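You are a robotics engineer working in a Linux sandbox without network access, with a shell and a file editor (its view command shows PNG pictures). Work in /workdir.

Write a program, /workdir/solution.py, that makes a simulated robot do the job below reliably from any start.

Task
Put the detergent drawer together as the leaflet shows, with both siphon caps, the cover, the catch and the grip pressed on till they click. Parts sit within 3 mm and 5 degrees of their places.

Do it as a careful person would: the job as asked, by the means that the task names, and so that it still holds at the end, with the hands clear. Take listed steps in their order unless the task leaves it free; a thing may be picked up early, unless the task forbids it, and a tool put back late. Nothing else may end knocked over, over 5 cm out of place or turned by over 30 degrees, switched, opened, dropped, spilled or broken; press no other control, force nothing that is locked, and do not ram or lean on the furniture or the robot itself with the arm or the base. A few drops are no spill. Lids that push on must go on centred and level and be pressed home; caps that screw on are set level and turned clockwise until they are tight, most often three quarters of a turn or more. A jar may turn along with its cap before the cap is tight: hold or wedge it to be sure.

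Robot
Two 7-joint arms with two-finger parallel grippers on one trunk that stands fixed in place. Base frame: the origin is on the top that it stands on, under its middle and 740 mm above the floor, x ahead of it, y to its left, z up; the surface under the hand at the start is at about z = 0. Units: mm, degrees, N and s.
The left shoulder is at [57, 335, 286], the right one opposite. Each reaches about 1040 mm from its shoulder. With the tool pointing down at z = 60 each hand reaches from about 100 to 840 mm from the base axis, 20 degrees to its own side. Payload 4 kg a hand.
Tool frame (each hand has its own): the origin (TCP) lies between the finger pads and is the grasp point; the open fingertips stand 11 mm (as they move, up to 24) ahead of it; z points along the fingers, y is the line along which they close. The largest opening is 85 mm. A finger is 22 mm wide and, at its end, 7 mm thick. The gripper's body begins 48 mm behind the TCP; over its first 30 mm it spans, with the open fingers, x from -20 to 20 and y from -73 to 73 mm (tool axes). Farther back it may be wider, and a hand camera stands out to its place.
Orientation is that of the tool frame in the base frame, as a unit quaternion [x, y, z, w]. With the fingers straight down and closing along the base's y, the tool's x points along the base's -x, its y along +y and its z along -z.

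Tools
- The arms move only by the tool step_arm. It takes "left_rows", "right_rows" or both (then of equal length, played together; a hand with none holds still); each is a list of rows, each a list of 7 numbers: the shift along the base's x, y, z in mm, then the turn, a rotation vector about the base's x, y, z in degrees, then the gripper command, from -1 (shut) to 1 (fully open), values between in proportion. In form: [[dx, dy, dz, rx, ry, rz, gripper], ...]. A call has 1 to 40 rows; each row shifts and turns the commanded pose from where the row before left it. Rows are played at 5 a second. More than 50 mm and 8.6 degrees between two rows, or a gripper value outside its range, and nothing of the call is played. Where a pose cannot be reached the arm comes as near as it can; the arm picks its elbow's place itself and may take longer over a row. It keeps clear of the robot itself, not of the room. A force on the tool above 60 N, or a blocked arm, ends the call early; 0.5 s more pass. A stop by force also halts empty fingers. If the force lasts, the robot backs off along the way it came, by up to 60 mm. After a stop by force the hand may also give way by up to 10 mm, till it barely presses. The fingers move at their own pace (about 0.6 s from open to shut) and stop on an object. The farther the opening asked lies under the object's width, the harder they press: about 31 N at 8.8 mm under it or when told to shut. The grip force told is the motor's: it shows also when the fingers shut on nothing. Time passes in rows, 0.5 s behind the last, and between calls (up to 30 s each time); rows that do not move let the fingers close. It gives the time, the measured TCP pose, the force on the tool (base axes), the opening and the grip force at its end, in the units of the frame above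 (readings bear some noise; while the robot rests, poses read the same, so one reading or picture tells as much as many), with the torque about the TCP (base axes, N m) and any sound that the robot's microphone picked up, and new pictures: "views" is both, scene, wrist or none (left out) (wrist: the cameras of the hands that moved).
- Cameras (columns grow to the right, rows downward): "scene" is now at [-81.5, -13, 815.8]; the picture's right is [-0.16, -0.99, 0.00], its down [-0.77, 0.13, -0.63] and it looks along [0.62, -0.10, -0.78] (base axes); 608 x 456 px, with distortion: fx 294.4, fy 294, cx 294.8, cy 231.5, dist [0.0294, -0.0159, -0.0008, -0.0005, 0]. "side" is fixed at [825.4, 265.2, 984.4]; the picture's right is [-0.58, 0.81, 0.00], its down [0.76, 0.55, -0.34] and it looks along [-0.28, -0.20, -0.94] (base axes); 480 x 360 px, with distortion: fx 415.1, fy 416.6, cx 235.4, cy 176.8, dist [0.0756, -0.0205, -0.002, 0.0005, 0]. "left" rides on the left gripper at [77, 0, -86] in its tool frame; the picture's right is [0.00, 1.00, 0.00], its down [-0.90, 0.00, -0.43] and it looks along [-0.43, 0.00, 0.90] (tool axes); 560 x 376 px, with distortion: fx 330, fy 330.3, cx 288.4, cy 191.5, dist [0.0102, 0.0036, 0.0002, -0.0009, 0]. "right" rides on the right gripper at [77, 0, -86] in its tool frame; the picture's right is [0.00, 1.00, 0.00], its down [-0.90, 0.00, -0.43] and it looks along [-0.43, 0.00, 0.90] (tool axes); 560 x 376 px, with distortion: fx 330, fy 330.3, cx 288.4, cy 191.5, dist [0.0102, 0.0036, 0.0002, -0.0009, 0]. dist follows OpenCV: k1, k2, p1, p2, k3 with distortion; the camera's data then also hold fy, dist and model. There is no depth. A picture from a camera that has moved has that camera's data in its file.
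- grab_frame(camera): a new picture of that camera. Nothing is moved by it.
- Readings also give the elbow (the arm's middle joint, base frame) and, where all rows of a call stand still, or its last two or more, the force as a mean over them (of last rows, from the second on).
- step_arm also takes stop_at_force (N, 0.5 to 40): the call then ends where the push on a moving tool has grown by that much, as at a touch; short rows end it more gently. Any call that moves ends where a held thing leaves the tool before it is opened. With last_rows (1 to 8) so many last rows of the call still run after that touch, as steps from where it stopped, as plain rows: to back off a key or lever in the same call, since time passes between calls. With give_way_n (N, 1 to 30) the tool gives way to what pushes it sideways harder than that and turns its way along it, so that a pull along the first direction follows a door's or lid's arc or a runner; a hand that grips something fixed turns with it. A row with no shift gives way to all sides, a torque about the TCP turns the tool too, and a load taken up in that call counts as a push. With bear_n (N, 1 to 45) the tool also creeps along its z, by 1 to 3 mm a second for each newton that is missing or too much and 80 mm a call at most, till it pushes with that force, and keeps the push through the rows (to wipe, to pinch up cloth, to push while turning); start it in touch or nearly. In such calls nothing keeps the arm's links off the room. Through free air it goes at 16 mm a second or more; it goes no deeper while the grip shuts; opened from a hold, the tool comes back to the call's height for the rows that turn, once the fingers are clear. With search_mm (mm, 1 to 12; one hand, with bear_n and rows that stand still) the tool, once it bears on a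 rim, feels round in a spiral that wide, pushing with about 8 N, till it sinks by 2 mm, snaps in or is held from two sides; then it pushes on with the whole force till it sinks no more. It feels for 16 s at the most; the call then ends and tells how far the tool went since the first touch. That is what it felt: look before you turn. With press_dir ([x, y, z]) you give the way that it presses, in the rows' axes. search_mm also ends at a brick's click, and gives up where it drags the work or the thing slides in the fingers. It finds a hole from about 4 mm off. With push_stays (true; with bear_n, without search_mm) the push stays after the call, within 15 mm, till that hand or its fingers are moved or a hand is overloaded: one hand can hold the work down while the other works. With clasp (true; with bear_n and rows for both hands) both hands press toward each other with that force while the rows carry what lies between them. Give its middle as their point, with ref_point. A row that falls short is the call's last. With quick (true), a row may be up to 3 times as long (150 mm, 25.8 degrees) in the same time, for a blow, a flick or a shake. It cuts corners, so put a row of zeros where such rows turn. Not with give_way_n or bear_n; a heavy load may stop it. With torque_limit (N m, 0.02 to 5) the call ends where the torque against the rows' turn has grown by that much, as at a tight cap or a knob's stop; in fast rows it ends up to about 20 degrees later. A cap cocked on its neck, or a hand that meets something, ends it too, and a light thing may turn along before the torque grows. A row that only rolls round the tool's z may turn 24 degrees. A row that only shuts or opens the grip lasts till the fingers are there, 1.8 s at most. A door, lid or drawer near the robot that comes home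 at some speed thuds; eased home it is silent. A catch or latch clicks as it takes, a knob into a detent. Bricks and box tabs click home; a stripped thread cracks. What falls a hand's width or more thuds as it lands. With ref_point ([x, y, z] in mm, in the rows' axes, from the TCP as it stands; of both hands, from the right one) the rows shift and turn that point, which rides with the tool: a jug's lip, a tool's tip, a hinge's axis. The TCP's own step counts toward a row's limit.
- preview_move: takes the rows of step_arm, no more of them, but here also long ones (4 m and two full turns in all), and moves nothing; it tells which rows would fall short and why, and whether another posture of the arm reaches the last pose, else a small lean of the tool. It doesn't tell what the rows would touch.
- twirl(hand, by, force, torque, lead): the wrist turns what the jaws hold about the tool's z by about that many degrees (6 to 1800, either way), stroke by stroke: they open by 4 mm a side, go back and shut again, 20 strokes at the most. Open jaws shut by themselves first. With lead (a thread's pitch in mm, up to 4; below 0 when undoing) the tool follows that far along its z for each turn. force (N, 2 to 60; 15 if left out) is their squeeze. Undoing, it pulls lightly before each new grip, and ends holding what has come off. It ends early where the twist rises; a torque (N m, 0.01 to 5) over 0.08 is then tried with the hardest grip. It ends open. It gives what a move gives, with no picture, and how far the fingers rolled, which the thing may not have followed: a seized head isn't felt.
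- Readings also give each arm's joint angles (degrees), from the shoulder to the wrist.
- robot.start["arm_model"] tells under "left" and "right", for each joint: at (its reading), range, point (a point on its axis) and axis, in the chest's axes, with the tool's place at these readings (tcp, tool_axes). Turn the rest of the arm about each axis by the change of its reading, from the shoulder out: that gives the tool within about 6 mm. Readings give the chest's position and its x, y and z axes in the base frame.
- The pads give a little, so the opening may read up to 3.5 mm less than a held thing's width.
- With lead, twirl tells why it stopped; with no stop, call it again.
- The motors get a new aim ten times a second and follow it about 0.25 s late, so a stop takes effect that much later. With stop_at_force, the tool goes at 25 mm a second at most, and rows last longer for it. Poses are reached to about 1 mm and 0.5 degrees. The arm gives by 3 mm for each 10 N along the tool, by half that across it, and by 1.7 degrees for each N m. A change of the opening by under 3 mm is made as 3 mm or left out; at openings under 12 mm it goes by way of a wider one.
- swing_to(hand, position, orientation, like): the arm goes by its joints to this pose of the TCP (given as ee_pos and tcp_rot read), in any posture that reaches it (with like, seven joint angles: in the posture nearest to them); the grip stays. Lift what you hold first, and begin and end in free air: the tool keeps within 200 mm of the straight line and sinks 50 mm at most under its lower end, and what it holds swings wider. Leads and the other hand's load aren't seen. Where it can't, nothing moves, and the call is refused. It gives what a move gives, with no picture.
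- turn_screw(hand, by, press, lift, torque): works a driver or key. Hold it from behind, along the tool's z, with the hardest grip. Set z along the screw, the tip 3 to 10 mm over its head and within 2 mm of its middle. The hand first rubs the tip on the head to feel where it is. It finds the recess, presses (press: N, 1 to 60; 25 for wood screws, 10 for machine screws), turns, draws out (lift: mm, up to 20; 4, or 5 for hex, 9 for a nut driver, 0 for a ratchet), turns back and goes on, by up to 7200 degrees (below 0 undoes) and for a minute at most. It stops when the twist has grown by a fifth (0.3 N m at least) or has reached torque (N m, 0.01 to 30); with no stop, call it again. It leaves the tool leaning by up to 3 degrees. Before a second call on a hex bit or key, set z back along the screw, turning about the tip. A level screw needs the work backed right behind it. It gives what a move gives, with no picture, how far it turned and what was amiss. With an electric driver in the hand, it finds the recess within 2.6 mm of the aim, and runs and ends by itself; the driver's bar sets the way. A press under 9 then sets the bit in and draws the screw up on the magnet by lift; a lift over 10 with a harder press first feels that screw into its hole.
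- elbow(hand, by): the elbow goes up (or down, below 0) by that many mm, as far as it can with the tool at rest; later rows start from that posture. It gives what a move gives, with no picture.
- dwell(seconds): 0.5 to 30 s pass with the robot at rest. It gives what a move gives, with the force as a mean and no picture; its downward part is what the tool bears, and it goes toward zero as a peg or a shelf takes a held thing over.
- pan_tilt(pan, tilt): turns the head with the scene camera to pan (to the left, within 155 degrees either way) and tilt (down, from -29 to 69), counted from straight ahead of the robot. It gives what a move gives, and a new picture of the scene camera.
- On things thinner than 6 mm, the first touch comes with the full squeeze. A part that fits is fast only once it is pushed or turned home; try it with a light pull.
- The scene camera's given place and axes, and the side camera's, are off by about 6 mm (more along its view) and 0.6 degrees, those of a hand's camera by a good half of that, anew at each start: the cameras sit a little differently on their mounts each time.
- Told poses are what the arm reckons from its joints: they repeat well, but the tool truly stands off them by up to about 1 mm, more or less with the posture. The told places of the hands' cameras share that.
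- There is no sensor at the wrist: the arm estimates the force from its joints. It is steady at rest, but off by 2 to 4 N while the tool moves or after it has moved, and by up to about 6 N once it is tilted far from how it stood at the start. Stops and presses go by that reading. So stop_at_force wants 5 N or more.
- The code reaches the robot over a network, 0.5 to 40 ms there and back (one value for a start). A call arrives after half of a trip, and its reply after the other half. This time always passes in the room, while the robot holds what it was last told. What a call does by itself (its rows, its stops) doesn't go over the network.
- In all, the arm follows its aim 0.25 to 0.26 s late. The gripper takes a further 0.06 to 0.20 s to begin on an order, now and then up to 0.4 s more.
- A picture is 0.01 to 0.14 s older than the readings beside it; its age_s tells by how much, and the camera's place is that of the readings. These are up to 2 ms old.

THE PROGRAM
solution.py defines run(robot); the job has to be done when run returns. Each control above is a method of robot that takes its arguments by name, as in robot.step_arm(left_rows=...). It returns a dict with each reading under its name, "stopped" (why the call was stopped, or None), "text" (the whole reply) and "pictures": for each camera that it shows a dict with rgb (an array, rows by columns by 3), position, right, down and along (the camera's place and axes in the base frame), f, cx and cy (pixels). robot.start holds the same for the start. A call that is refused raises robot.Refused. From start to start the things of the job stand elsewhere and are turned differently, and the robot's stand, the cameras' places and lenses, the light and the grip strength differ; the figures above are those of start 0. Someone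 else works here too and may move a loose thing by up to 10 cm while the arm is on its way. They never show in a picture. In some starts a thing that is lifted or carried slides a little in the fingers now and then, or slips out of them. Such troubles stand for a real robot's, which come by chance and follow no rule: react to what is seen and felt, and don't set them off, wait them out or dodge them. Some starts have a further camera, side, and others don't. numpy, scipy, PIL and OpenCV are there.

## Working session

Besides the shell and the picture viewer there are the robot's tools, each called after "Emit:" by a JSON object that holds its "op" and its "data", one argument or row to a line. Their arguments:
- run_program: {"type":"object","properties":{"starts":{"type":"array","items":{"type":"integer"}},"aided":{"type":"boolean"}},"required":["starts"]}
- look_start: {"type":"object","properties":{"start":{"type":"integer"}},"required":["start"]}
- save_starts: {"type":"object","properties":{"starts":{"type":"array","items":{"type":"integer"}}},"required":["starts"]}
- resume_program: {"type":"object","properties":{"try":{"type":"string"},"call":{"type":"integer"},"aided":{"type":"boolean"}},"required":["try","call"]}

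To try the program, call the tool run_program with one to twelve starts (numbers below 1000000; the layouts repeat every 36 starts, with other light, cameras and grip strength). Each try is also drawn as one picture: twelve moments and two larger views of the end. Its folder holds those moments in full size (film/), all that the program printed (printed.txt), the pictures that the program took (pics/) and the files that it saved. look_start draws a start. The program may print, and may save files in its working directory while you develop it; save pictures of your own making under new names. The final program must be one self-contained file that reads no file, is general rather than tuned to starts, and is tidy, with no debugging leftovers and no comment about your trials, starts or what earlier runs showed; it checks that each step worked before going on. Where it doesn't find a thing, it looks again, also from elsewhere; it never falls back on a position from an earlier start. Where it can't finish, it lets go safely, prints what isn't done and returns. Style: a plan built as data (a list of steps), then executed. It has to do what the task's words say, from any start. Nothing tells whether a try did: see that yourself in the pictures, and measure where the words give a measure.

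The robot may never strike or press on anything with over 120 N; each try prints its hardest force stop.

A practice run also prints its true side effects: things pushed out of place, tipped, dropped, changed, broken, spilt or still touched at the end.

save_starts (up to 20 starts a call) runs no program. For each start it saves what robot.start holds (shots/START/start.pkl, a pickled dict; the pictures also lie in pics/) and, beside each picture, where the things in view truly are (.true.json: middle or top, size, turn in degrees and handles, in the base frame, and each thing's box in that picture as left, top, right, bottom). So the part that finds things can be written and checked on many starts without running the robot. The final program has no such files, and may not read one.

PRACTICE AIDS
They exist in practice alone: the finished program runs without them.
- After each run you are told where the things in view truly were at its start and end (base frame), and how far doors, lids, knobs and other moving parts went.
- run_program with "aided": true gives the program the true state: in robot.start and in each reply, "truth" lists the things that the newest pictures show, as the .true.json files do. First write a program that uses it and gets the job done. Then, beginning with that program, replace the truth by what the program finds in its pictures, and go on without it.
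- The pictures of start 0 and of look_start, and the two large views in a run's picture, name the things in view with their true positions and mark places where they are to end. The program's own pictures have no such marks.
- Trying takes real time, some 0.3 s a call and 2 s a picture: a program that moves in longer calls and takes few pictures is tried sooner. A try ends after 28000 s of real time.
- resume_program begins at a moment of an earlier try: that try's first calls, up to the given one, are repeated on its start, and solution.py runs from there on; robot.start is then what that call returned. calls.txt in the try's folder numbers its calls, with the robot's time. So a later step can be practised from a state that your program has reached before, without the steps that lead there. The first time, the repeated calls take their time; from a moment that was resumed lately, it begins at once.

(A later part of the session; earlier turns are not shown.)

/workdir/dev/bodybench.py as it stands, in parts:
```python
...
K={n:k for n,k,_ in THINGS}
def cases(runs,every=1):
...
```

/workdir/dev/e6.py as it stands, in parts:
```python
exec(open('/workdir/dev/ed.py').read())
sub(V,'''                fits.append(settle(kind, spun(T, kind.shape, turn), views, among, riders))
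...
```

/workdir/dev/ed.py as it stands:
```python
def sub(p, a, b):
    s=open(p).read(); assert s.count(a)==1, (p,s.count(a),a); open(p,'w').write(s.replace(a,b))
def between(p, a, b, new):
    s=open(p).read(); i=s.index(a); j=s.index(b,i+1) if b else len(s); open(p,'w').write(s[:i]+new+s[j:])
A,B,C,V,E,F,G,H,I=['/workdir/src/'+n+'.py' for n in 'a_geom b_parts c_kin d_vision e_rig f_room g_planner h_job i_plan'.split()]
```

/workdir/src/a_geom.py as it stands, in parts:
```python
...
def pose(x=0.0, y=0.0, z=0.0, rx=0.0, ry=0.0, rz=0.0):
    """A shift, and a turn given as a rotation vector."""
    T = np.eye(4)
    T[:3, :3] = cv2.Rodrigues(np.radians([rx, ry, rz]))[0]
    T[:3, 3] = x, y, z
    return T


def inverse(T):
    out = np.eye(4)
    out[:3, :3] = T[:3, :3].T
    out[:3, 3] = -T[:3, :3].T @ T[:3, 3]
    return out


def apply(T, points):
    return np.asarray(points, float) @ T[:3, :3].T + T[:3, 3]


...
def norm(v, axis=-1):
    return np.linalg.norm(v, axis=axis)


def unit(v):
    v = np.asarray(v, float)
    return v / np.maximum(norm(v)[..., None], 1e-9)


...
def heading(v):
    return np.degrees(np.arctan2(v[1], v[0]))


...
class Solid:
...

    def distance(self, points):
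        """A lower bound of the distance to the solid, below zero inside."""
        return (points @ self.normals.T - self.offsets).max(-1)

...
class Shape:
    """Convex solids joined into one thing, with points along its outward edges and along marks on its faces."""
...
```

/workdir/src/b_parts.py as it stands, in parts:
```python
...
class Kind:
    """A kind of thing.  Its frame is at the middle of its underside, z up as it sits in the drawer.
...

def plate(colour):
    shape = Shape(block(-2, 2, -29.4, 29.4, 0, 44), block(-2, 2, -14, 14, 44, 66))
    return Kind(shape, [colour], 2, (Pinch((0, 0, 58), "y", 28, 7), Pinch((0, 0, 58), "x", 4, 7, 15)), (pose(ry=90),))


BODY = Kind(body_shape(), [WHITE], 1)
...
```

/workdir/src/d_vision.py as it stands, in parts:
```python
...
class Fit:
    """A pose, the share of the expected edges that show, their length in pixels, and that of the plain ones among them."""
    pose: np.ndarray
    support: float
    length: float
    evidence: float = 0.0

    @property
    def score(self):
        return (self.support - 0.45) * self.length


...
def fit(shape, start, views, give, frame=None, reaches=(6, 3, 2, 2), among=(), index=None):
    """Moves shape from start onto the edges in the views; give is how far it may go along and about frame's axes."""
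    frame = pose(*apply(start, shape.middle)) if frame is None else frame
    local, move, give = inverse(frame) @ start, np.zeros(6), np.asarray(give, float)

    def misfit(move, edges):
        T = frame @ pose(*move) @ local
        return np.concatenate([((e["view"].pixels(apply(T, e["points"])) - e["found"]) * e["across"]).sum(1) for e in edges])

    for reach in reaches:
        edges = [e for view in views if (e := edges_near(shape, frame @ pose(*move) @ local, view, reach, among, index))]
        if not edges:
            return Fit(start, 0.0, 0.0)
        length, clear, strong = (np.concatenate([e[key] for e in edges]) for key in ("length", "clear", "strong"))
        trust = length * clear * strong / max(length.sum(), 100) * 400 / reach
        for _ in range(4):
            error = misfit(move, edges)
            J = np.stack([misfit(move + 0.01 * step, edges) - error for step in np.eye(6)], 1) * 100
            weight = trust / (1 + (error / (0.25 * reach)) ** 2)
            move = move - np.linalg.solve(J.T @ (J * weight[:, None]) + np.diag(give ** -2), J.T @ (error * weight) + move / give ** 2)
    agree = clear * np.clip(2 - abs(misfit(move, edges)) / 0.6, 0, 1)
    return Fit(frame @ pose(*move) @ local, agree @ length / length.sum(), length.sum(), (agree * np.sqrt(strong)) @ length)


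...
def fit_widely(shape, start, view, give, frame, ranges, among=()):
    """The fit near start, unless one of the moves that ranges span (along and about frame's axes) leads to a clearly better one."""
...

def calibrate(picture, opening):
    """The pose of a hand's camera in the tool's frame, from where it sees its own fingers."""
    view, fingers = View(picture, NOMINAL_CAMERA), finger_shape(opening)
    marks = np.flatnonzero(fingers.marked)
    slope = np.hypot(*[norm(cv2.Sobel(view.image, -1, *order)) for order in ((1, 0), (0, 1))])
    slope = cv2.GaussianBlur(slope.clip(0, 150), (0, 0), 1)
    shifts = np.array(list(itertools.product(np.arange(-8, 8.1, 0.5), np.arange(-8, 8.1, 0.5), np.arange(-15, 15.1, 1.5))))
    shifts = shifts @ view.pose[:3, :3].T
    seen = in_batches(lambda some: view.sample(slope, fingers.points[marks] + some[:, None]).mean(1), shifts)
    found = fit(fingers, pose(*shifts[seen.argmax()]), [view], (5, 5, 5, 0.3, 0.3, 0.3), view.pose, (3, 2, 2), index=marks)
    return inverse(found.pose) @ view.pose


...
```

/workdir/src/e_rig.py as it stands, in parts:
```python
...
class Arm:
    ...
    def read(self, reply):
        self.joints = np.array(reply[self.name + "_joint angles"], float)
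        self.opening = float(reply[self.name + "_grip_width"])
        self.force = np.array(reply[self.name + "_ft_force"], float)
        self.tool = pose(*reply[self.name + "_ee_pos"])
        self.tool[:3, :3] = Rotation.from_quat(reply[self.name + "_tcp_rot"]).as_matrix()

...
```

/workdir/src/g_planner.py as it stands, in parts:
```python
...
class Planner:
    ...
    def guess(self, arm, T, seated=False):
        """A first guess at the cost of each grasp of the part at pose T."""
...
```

```bash
cd /workdir && cat > /tmp/e2.py <<'EOF'
exec(open('/workdir/dev/ed.py').read())
sub(V,'''    """A pose, the share of the expected edges that show, their length in pixels, and that of the plain ones among them."""
    pose: np.ndarray
    support: float
    length: float
    evidence: float = 0.0
''','''    """A pose, the share of the expected edges that show, their length in pixels, and that of the plain ones among them.

    Of the edges that hold the pose along the frame's x, and of those along its y, the lesser share is weakest.
    """
    pose: np.ndarray
    support: float
    length: float
    evidence: float = 0.0
    weakest: float = 0.0
''')
sub(V,'''    return Fit(frame @ pose(*move) @ local, agree @ length / length.sum(), length.sum(), (agree * np.sqrt(strong)) @ length)
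''','''    holding = length[:, None] * unit(J[:, :2]) ** 2
    return Fit(frame @ pose(*move) @ local, agree @ length / length.sum(), length.sum(), (agree * np.sqrt(strong)) @ length,
               min(agree @ holding / (holding.sum(0) + 10)))
''')
EOF
python /tmp/e2.py && cat > dev/t33.py <<'EOF'
exec(open('/workdir/dev/bodybench.py').read())
rng=np.random.default_rng(0); rows=[]; sh=BODY.shape
ON=np.arange(-12, 12.1, 1), np.arange(-12, 12.1, 1), [0], [0], [0], np.arange(-4.5, 4.6, 0.75)
for r,n,v,T,riders,l in cases([20,22],3):
    among=[(s,T@P) for s,P in riders]
    S=T@pose(*rng.normal(0,2,2),rz=rng.normal(0,.7))
    f=fit_widely(sh,S,v,(3,3,1.5,.4,.4,2),S@pose(*sh.middle),ON,[(s,S@P) for s,P in riders])
    e=inverse(T)@f.pose
    S=T@pose(rng.choice((-1,1))*rng.uniform(20,40),rng.normal(0,1))
    g=fit_widely(sh,S,v,(3,3,1.5,.4,.4,2),S@pose(*sh.middle),ON,[(s,S@P) for s,P in riders])
    rows.append((r,n,len(riders),f.support,f.weakest,f.length,norm(e[:2,3]),e[2,3],g.support,g.weakest,norm((inverse(T)@g.pose)[:2,3])))
pickle.dump(rows,open('/tmp/bb.pkl','wb'))
A=np.array([x[3:] for x in rows]); ok=A[:,2]>300; print(len(A),ok.sum())
for k,nm in enumerate('support weakest length exy ez gsupport gweakest gerr'.split()): print(nm,np.percentile(A[ok,k],[0,2,10,50,90,98,100]))
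for x in rows:
    if x[5]>300 and (x[4]<0.6 or x[6]>2 or (x[9]>0.45 and x[10]>3)): print(x[:3],np.round(x[3:],2))
EOF
time timeout 570 python dev/t33.py
```

```text
152 148
support [0.61 0.8  0.86 0.93 0.97 0.98 0.98]
weakest [0.19 0.52 0.77 0.87 0.94 0.96 0.97]
length [ 408.81  660.64 1235.8  2134.62 3100.06 3435.52 3508.51]
exy [0.1  0.16 0.31 0.72 1.73 3.03 3.97]
ez [-1.84 -1.41 -1.18 -0.58  0.17  2.99  3.5 ]
gsupport [0.32 0.41 0.48 0.64 0.77 0.84 0.9 ]
gweakest [0.05 0.06 0.11 0.2  0.42 0.58 0.63]
gerr [14.02 19.82 21.5  29.82 38.36 39.83 40.66]
('020.17', 12, 1) [   0.92    0.87 2816.28    2.82   -0.58    0.47    0.1    30.09]
('020.17', 40, 4) [   0.85    0.8  1902.94    1.03    0.14    0.48    0.47   32.97]
('020.18', 59, 7) [   0.83    0.55 2109.19    3.65   -0.54    0.71    0.06   25.44]
('020.27', 34, 5) [   0.9     0.79 1312.45    2.78   -0.19    0.72    0.27   33.97]
('020.27', 46, 7) [   0.96    0.9  2054.43    0.46   -1.02    0.83    0.49   26.43]
('020.28', 37, 4) [   0.8     0.51 1343.86    2.77   -0.24    0.64    0.11   30.62]
('020.31', 55, 7) [   0.94    0.83 1981.1     0.26   -0.4     0.75    0.62   27.12]
('020.34', 44, 7) [   0.95    0.84 1160.33    0.95   -0.25    0.85    0.63   24.14]
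('022.17', 15, 0) [   0.89    0.85 1160.3     3.03    0.1     0.46    0.25   21.91]
('022.17', 19, 0) [   0.92    0.86 2548.53    2.68   -0.36    0.62    0.2    21.26]
('022.17', 47, 4) [   0.91    0.87 1491.45    1.02    0.      0.62    0.58   32.  ]
('022.17', 71, 7) [   0.96    0.93 1645.28    0.2    -1.06    0.77    0.56   26.2 ]
('022.17', 90, 7) [  0.91   0.86 738.57   0.63  -0.18   0.58   0.55  34.55]
('022.18', 34, 3) [   0.89    0.84 1811.      1.22   -1.32    0.68    0.46   25.38]
('022.24', 13, 1) [   0.83    0.76 1827.51    3.97   -1.34    0.66    0.15   28.3 ]
('022.24', 18, 2) [   0.61    0.52 2586.95    3.04    0.84    0.67    0.24   28.63]
('022.24', 30, 2) [   0.97    0.96 2295.37    2.02    2.98    0.67    0.34   14.02]
('022.24', 71, 7) [   0.97    0.92 1675.73    0.92   -0.59    0.76    0.6    22.53]
('022.24', 80, 7) [   0.97    0.92 1288.31    1.     -0.04    0.74    0.57   28.15]
('022.24', 89, 7) [  0.91   0.19 408.81   1.97   0.09   0.58   0.24  25.39]
('022.24', 96, 7) [  0.86   0.49 667.39   2.27   0.02   0.57   0.18  32.08]
('022.25', 51, 7) [   0.95    0.92 1775.85    0.51   -0.65    0.73    0.48   25.71]
real	2m15.135s
user	2m14.959s
sys	0m0.248s
```

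```bash
cd /workdir && cat > dev/t34.py <<'EOF'
exec(open('/workdir/dev/bodybench.py').read())
rng=np.random.default_rng(0); rows=[]; sh=BODY.shape
for r,n,v,T,riders,l in cases([int(sys.argv[1])],2):
    S=T@pose(*rng.normal(0,2.5,2),rz=rng.normal(0,.7)); out=[]
    for zs in ([0],(-2,0,2),(-3,-1.5,0,1.5,3)):
        ON=np.arange(-12, 12.1, 1), np.arange(-12, 12.1, 1), zs, [0], [0], np.arange(-4.5, 4.6, 0.75)
        f=fit_widely(sh,S,v,(3,3,1.5,.4,.4,2),S@pose(*sh.middle),ON,[(s,S@P) for s,P in riders]); out.append(f)
    out.append(fit(sh,T,[v],(3,3,3,.4,.4,2),reaches=(8,6,4,3,2,2),among=[(s,T@P) for s,P in riders]))
    if out[0].length>300:
        s=[f.support for f in out]; rows.append(s)
        if np.ptp(s)>0.04: print(r,n,np.round(s,2),np.round([f.weakest for f in out],2),[(inverse(T)@f.pose)[:3,3].round(1) for f in out])
A=np.array(rows); print(len(A),(A<A.max(1,keepdims=True)-0.04).sum(0))
EOF
(timeout 570 python dev/t34.py 20 > /tmp/o20.txt &  timeout 570 python dev/t34.py 22 > /tmp/o22.txt; wait); cat /tmp/o20.txt /tmp/o22.txt | sed 's/array//g'
```

```text
020.18 54 [0.76 0.77 0.77 0.84] [0.71 0.72 0.72 0.79] [([-0.4,  0.3, -0.9]), ([-0.3,  0.3, -1. ]), ([-0.3,  0.3, -1. ]), ([-0.1,  0.4, -1. ])]
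020.24 29 [0.72 0.91 0.86 0.91] [0.55 0.87 0.78 0.9 ] [([ 3. , -1.6, -0.7]), ([-0.3,  3.2,  2.1]), ([-0.1,  2.9,  1.9]), ([-0.3,  3.2,  2.1])]
020.24 31 [0.68 0.95 0.95 0.95] [0.47 0.92 0.92 0.94] [([-1.1,  0.5,  1.1]), ([0.4, 2. , 3.2]), ([0.4, 2. , 3.2]), ([0.4, 2. , 3.2])]
020.25 55 [0.85 0.85 0.85 0.97] [0.47 0.47 0.47 0.95] [([-3.3,  0.2, -0.4]), ([-3.3,  0.2, -0.4]), ([-3.3,  0.2, -0.4]), ([ 0.3,  0.1, -0.8])]
020.25 59 [0.89 0.89 0.89 0.95] [0.56 0.56 0.56 0.94] [([-5.6,  0.1, -0.7]), ([-5.6,  0.1, -0.7]), ([-5.6,  0.1, -0.7]), ([ 0.3,  0. , -0.9])]
020.28 38 [0.99 0.99 0.99 0.79] [0.91 0.91 0.91 0.51] [([ 0.3,  0.1, -0.3]), ([ 0.3,  0.1, -0.3]), ([ 0.3,  0.1, -0.3]), ([ 2.8,  0.2, -0.2])]
020.30 42 [0.9  0.9  0.9  0.96] [0.81 0.81 0.81 0.95] [([ 0.2,  0.1, -0.7]), ([ 0.2,  0.1, -0.7]), ([ 0.2,  0.1, -0.8]), ([ 0.2,  0.1, -0.8])]
020.35 25 [0.88 0.97 0.97 0.97] [0.81 0.95 0.96 0.96] [([ 0.4, -0.3, -0.4]), ([-0.5,  0.8, -1. ]), ([-0.4,  0.8, -1. ]), ([-0.4,  0.8, -1. ])]
020.35 33 [0.89 0.89 0.9  0.93] [0.85 0.85 0.84 0.92] [([-0.8,  0.9, -0.6]), ([-0.8,  0.9, -0.6]), ([-0.8,  0.8, -0.8]), ([-0.8,  0.9, -0.7])]
109 [8 5 5 1]
022.17 47 [0.85 0.85 0.85 0.89] [0.83 0.83 0.83 0.88] [([ 0.4, -1. , -0. ]), ([ 0.4, -1. , -0. ]), ([ 0.4, -1. , -0. ]), ([ 0.4, -0.9,  0. ])]
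022.17 75 [0.8  0.8  0.8  0.88] [0.47 0.47 0.47 0.85] [([ 3. ,  0.2, -0.4]), ([ 3. ,  0.2, -0.4]), ([ 3. ,  0.2, -0.4]), ([ 0. ,  0.1, -0.6])]
022.18 51 [0.81 0.82 0.65 0.88] [0.75 0.75 0.54 0.84] [([ 0.5,  0. , -1.4]), ([ 0.6,  0.1, -1.5]), ([-3.2,  1.3,  2.6]), ([ 0.5,  0. , -1.4])]
022.24 18 [0.64 0.94 0.94 0.94] [0.54 0.89 0.89 0.92] [([-0.1,  0.7, -1.2]), ([-0.9,  1.4,  3.7]), ([-0.9,  1.4,  3.7]), ([-0.9,  1.4,  3.7])]
022.24 29 [0.83 0.96 0.96 0.96] [0.74 0.93 0.93 0.95] [([-1.4,  0.7,  2.9]), ([-1.3,  0.7,  3.2]), ([-1.3,  0.7,  3.2]), ([-1.3,  0.7,  3.2])]
022.24 31 [0.67 0.96 0.96 0.96] [0.62 0.93 0.93 0.95] [([-0.3,  1.2,  0. ]), ([-1.7,  0.4,  3.2]), ([-1.7,  0.4,  3.2]), ([-1.7,  0.4,  3.2])]
022.24 56 [0.85 0.85 0.85 0.9 ] [0.84 0.84 0.84 0.89] [([ 0.5,  0.1, -0.6]), ([ 0.5,  0.1, -0.6]), ([ 0.5,  0.1, -0.6]), ([ 0.5,  0.1, -0.6])]
022.24 72 [0.92 0.92 0.92 0.96] [0.79 0.79 0.79 0.94] [([1. , 0.5, 0.1]), ([1. , 0.5, 0.1]), ([1. , 0.5, 0.1]), ([0.9, 0.5, 0.1])]
022.24 82 [0.78 0.78 0.78 0.87] [0.64 0.64 0.64 0.85] [([-2.6, -0. ,  0. ]), ([-2.6, -0. ,  0. ]), ([-2.6, -0. ,  0. ]), ([ 0.8,  0.1, -0.6])]
022.30 43 [0.86 0.86 0.86 0.92] [0.78 0.78 0.78 0.91] [([ 0.3, -0.4, -0.9]), ([ 0.3, -0.4, -0.9]), ([ 0.3, -0.4, -0.9]), ([ 0.3, -0.4, -0.9])]
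022.30 49 [0.9  0.85 0.88 0.9 ] [0.6  0.4  0.48 0.82] [([ 0.1,  0.6, -0.8]), ([-3. ,  0.5, -0.9]), ([-3.2,  0.6, -0.8]), ([ 0.2,  0.5, -0.9])]
022.30 53 [0.97 0.97 0.97 0.93] [0.84 0.84 0.82 0.86] [([-0.1,  0.7, -0.8]), ([-0.1,  0.7, -0.8]), ([-0. ,  0.7, -0.8]), ([-0. ,  0.7, -0.8])]
022.32 34 [0.8  0.8  0.8  0.92] [0.49 0.49 0.49 0.71] [([ 0.8,  1.1, -0.4]), ([ 0.8,  1.1, -0.4]), ([ 0.8,  1.1, -0.4]), ([-0. ,  1. , -0.5])]
022.33 40 [0.92 0.92 0.92 0.98] [0.69 0.69 0.69 0.95] [([-4.3,  0.4,  0.4]), ([-4.3,  0.4,  0.4]), ([-4.3,  0.4,  0.4]), ([-0.7,  0.5,  0.5])]
119 [12 10  9  1]
```

```bash
cd /workdir && cat > /tmp/e3.py <<'EOF'
exec(open('/workdir/dev/ed.py').read())
sub(V,'''def calibrate(picture, opening):
''','''def fit_body(guess, view, riders, others, extent=12):
    """The fit of the drawer's body on the table, within extent of guess; riders are the shapes on it, with their poses in its frame.

    One edge of a thin wall is easily taken for the other, so the fit hops on by a wall's thickness while that helps.
    """
    shape, give = BODY.shape, (3, 3, 1.5, 0.4, 0.4, 2)
    start = pose(*guess[:2, 3], rz=heading(guess[:, 0]))
    moves = np.arange(-extent, extent + 0.1, 1.5), np.arange(-12, 12.1, 1), (0, 2), [0], [0], np.arange(-4.5, 4.6, 0.75)
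    found = fit_widely(shape, start, view, give, start @ pose(*shape.middle), moves, others + [(s, start @ T) for s, T in riders])
    for _ in range(3):
        among = others + [(s, found.pose @ T) for s, T in riders]
        hops = [fit(shape, found.pose @ pose(*hop), [view], give, reaches=(5, 3, 2, 2), among=among) for hop in 3 * np.r_[np.eye(3), -np.eye(3)]]
        before, found = found, max([found, *hops], key=lambda f: f.support + f.weakest)
        if found.weakest > 0.85 or found.weakest < before.weakest + 0.03:
            break
    return found


def calibrate(picture, opening):
''')
EOF
python /tmp/e3.py && cat > dev/t34.py <<'EOF'
exec(open('/workdir/dev/bodybench.py').read())
rng=np.random.default_rng(0); rows=[]; sh=BODY.shape; tt=0
for r,n,v,T,riders,l in cases([int(sys.argv[1])],2):
    S=T@pose(*rng.normal(0,2.5,2),rz=rng.normal(0,.7)); t=time.time(); out=[fit_body(S,v,riders,[])]; tt+=time.time()-t
    out.append(fit(sh,T,[v],(3,3,3,.4,.4,2),reaches=(8,6,4,3,2,2),among=[(s,T@P) for s,P in riders]))
    if out[0].length>300:
        s=[f.support for f in out]; rows.append([f.weakest for f in out])
        if s[0]<s[1]-0.03 or out[0].weakest<0.72: print(r,n,int(out[0].length),np.round(s,2),np.round([f.weakest for f in out],2),[(inverse(T)@f.pose)[:3,3].round(1) for f in out])
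A=np.array(rows); print(len(A),np.percentile(A[:,0],[0,2,10,50]),tt/len(A))
EOF
(timeout 570 python dev/t34.py 20 > /tmp/o20.txt &  timeout 570 python dev/t34.py 22 > /tmp/o22.txt; wait); cat /tmp/o20.txt /tmp/o22.txt | sed 's/array//g'
```

```text
020.25 59 2032 [0.89 0.95] [0.88 0.94] [([-4.3, -0. , -1. ]), ([ 0.3,  0. , -0.9])]
109 [0.74 0.77 0.81 0.91] 0.9519278762537405
022.17 47 1785 [0.85 0.89] [0.83 0.88] [([ 0.4, -1. , -0.1]), ([ 0.4, -0.9,  0. ])]
022.18 43 2107 [0.76 0.86] [0.48 0.85] [([-5.6,  0.6, -1.1]), ([ 0.3,  0.5, -1.2])]
022.32 34 1080 [0.88 0.92] [0.72 0.71] [([-2.4,  1. , -0.5]), ([-0. ,  1. , -0.5])]
119 [0.48 0.76 0.82 0.91] 0.9092409771029689
```

```bash
cd /workdir && cat > /tmp/e4.py <<'EOF'
exec(open('/workdir/dev/ed.py').read())
sub(A,'''    def distance(self, points):
        """A lower bound of the distance to the solid, below zero inside."""
''','''    def moved(self, T):
        other = copy.copy(self)
        other.corners, other.normals = apply(T, self.corners), self.normals @ T[:3, :3].T
        other.offsets = self.offsets + other.normals @ T[:3, 3]
        other.edges = np.hstack([apply(T, self.edges[:, :2]), self.edges[:, 2:] @ T[:3, :3].T])
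        return other

    def distance(self, points):
        """A lower bound of the distance to the solid, below zero inside."""
''')
sub(B,'''def plate(colour):
''','''def joined(whole, part, T):
    """The kind of thing that comes of fitting a part to a whole, at pose T in its frame."""
    shape = Shape(*whole.shape.solids, *[solid.moved(T) for solid in part.shape.solids], spacing=4)
    return Kind(shape, whole.colours + part.colours, 1, level=25)


def plate(colour):
''')
between(V,'def fit_body(','def calibrate(','''def fit_body(shape, guess, view, among, extent=12):
    """The fit of the drawer's body on the table, up to extent from guess along its length.

    One edge of a thin wall is easily taken for the other, so the fit hops on by a wall's thickness while that helps.
    """
    start, give = pose(*guess[:2, 3], rz=heading(guess[:, 0])), (3, 3, 1.5, 0.4, 0.4, 2)
    moves = np.arange(-extent, extent + 0.1, 1), np.arange(-12, 12.1, 1), (0, 2), [0], [0], np.arange(-4.5, 4.6, 0.75)
    found = fit_widely(shape, start, view, give, start @ pose(z=25), moves, among)
    for _ in range(3):
        hops = [fit(shape, found.pose @ pose(*hop), [view], give, reaches=(5, 3, 2, 2), among=among) for hop in 3 * np.r_[np.eye(3), -np.eye(3)]]
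        before, found = found, max([found, *hops], key=lambda f: f.support + f.weakest)
        if found.weakest > 0.85 or found.weakest < before.weakest + 0.03:
            break
    return found


''')
EOF
python /tmp/e4.py && grep -n "def fit_body" -A18 src/d_vision.py | tail -5; cat >> dev/bodybench.py <<'EOF'
_A={}
def assembly(riders):
    key=tuple(P.tobytes() for s,P in riders)
    if key not in _A:
        k=BODY
        for s,P in riders: k=joined(k,[q for q in K.values() if q.shape is s][0],P)
        _A[key]=k
    return _A[key]
EOF
cat > dev/t34.py <<'EOF'
exec(open('/workdir/dev/bodybench.py').read())
rng=np.random.default_rng(0); rows=[]; tt=0
for r,n,v,T,riders,l in cases([int(sys.argv[1])],2):
    sh=assembly(riders).shape
    S=T@pose(*rng.normal(0,2.5,2),rz=rng.normal(0,.7)); t=time.time(); out=[fit_body(sh,S,v,[])]; tt+=time.time()-t
    out.append(fit(BODY.shape,T,[v],(3,3,3,.4,.4,2),reaches=(8,6,4,3,2,2),among=[(s,T@P) for s,P in riders]))
    g=fit_body(sh,T@pose(np.random.choice((-1,1))*np.random.uniform(22,40)),v,[])
    if out[0].length>300:
        s=[f.support for f in out]; d=norm((inverse(out[1].pose)@out[0].pose)[:2,3]); rows.append([out[0].support,out[0].weakest,d,g.support,g.weakest])
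        if d>1 or out[0].weakest<0.6 or g.weakest>.55: print(r,n,len(riders),int(out[0].length),np.round(s,2),np.round([f.weakest for f in out+[g]],2),[(inverse(T)@f.pose)[:3,3].round(1) for f in out])
A=np.array(rows); print(len(A),'\n',np.percentile(A,[0,2,10,50,90,98,100],axis=0).T,tt/len(A))
EOF
(timeout 570 python dev/t34.py 20 > /tmp/o20.txt &  timeout 570 python dev/t34.py 22 > /tmp/o22.txt; wait); cat /tmp/o20.txt /tmp/o22.txt | sed 's/array//g'
```

```text
219-
220-
221-def calibrate(picture, opening):
222-    """The pose of a hand's camera in the tool's frame, from where it sees its own fingers."""
223-    view, fingers = View(picture, NOMINAL_CAMERA), finger_shape(opening)
020.17 17 1 2168 [0.85 0.84] [0.84 0.82 0.57] [([-1.3, -0. ,  0.2]), ([-1.2,  0. ,  0.1])]
020.24 15 0 2255 [0.97 0.96] [0.95 0.95 0.71] [([-1.4, -0.1,  3.7]), ([-1.5, -0.1,  3.6])]
020.24 17 0 2376 [0.95 0.94] [0.93 0.93 0.61] [([-1.7, -0.1,  3.5]), ([-1.7, -0.1,  3.6])]
020.25 11 0 1848 [0.92 0.92] [0.9  0.9  0.64] [([-0.3, -0.5, -0.5]), ([-0.3, -0.5, -0.5])]
020.25 15 1 2183 [0.93 0.93] [0.92 0.91 0.62] [([-0.8, -0. , -0.6]), ([-0.8, -0. , -0.5])]
020.25 25 2 2756 [0.92 0.94] [0.91 0.93 0.56] [([-0.4,  0.4, -1.4]), ([-0.3,  0.3, -1.1])]
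020.25 35 4 3172 [0.87 0.96] [0.84 0.95 0.6 ] [([ 0.2,  0.9, -0.2]), ([-0. ,  0.7, -0.5])]
020.27 15 1 2742 [0.91 0.92] [0.9  0.91 0.56] [([-0.4, -0.2, -0.7]), ([-0.4, -0.1, -0.8])]
020.27 33 4 1609 [0.85 0.82] [0.77 0.67 0.29] [([ 0.3,  0.2, -0.5]), ([ 1.7,  0.4, -0.3])]
020.28 38 5 2535 [0.83 0.79] [0.8  0.51 0.23] [([0.3, 0.5, 0. ]), ([ 2.8,  0.2, -0.2])]
020.30 32 4 4093 [0.91 0.97] [0.9  0.96 0.56] [([ 0.4,  0. , -1.1]), ([ 0.4, -0. , -1.2])]
020.35 11 0 1932 [0.94 0.93] [0.93 0.92 0.69] [([ 0.1, -0.3,  0.2]), ([ 0.1, -0.2,  0.1])]
020.35 15 1 2724 [0.92 0.91] [0.91 0.9  0.65] [([ 0.1, -0.2, -0.5]), ([ 0. , -0.1, -0.6])]
020.35 17 2 3904 [0.91 0.92] [0.91 0.92 0.59] [([-0.2, -0.2, -0.7]), ([-0.1, -0.3, -0.5])]
020.35 35 4 3369 [0.89 0.96] [0.88 0.95 0.57] [([-0.1,  0.7, -1.5]), ([ 0.1,  0.7, -1.3])]
020.35 49 6 2510 [0.87 0.93] [0.84 0.91 0.61] [([-1. , -0.4, -0.9]), ([-0.8, -0.5, -0.7])]
020.35 55 8 3549 [0.91 0.96] [0.89 0.95 0.59] [([-0.3,  0.9, -1. ]), ([-0.3,  1. , -0.8])]
109 
 [[0.75 0.78 0.83 0.9  0.94 0.96 0.97]
 [0.65 0.68 0.78 0.87 0.92 0.94 0.95]
 [0.   0.01 0.02 0.09 0.25 0.45 2.51]
 [0.32 0.36 0.43 0.55 0.68 0.72 0.78]
 [0.12 0.15 0.21 0.37 0.57 0.65 0.71]] 1.1187133964048612
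022.17 14 0 692 [0.98 0.97] [0.94 0.94 0.88] [([-1.4, -0.2, -0.8]), ([-1.3, -0.2, -0.9])]
022.17 16 0 338 [0.82 0.74] [0.77 0.69 0.45] [([-0.9, -3.5,  3.1]), ([-0.9, -2.2, -0.2])]
022.17 19 0 2547 [0.92 0.92] [0.91 0.91 0.57] [([-0.8, -2.7, -0.4]), ([-0.7, -2.6, -0.4])]
022.17 23 1 2127 [0.84 0.83] [0.82 0.81 0.62] [([-1.4,  0.8,  0.6]), ([-1.4,  0.9,  0.4])]
022.17 43 4 3427 [0.87 0.95] [0.87 0.94 0.55] [([-0.7,  0.6, -0.3]), ([-0.6,  0.5, -0.3])]
022.17 69 6 2646 [0.88 0.93] [0.85 0.91 0.66] [([-0.3, -0.1, -0.2]), ([ 0. , -0.1, -0.2])]
022.19 51 3 2832 [0.91 0.97] [0.91 0.96 0.62] [([-0.5, -0. , -0.5]), ([-0.4,  0. , -0.2])]
022.24 12 0 1981 [0.97 0.97] [0.95 0.95 0.7 ] [([-0.9,  0.4,  3.5]), ([-0.9,  0.5,  3.4])]
022.24 18 2 3279 [0.91 0.94] [0.89 0.92 0.57] [([-0.8,  1.6,  3.4]), ([-0.9,  1.4,  3.7])]
022.24 31 2 2839 [0.95 0.96] [0.94 0.95 0.63] [([-1.8,  0.5,  2.9]), ([-1.7,  0.4,  3.2])]
022.24 50 4 1728 [0.9  0.94] [0.86 0.91 0.58] [([ 1. , -0.3, -0.1]), ([ 1. , -0.2, -0. ])]
022.25 12 0 1833 [0.93 0.92] [0.92 0.91 0.58] [([-0.4, -0.6, -0.7]), ([-0.4, -0.5, -0.7])]
022.25 16 1 2174 [0.94 0.93] [0.92 0.92 0.58] [([-0.3, -0.6, -0.6]), ([-0.3, -0.6, -0.6])]
022.25 34 3 3066 [0.9  0.91] [0.89 0.9  0.56] [([-0.1,  0.3, -0.6]), ([-0.3,  0.3, -0.7])]
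022.25 36 4 3310 [0.92 0.98] [0.89 0.96 0.57] [([ 0.1, -0.5, -0.6]), ([-0. , -0.6, -0.8])]
022.25 50 6 2419 [0.89 0.97] [0.86 0.94 0.58] [([ 0.3,  0.3, -0.8]), ([ 0.6,  0.3, -0.7])]
022.30 18 1 2128 [0.93 0.93] [0.91 0.9  0.58] [([-0.7, -0.8, -0.7]), ([-0.6, -0.7, -0.8])]
022.30 28 2 1758 [0.98 0.99] [0.97 0.97 0.6 ] [([-0.4,  0.3, -1.1]), ([-0.4,  0.3, -1.2])]
022.33 12 0 1942 [0.88 0.88] [0.85 0.85 0.61] [([-0.5, -0.1,  0.4]), ([-0.6, -0.1,  0.4])]
022.33 34 3 3631 [0.9  0.95] [0.88 0.94 0.61] [([ 0.3,  0.2, -0.6]), ([ 0.2,  0.2, -0.7])]
022.33 40 4 1697 [0.93 0.98] [0.89 0.95 0.56] [([-0.7,  0.4,  0.5]), ([-0.7,  0.5,  0.5])]
022.33 50 6 2767 [0.93 0.98] [0.89 0.96 0.63] [([-0.2,  0.3, -0. ]), ([-0.2,  0.2, -0.1])]
120 
 [[0.73 0.76 0.8  0.88 0.93 0.98 0.98]
 [0.71 0.74 0.76 0.85 0.92 0.95 0.97]
 [0.   0.01 0.04 0.11 0.33 0.61 1.31]
 [0.34 0.39 0.44 0.55 0.67 0.74 0.93]
 [0.16 0.21 0.26 0.44 0.58 0.65 0.88]] 1.1865697801113129
```

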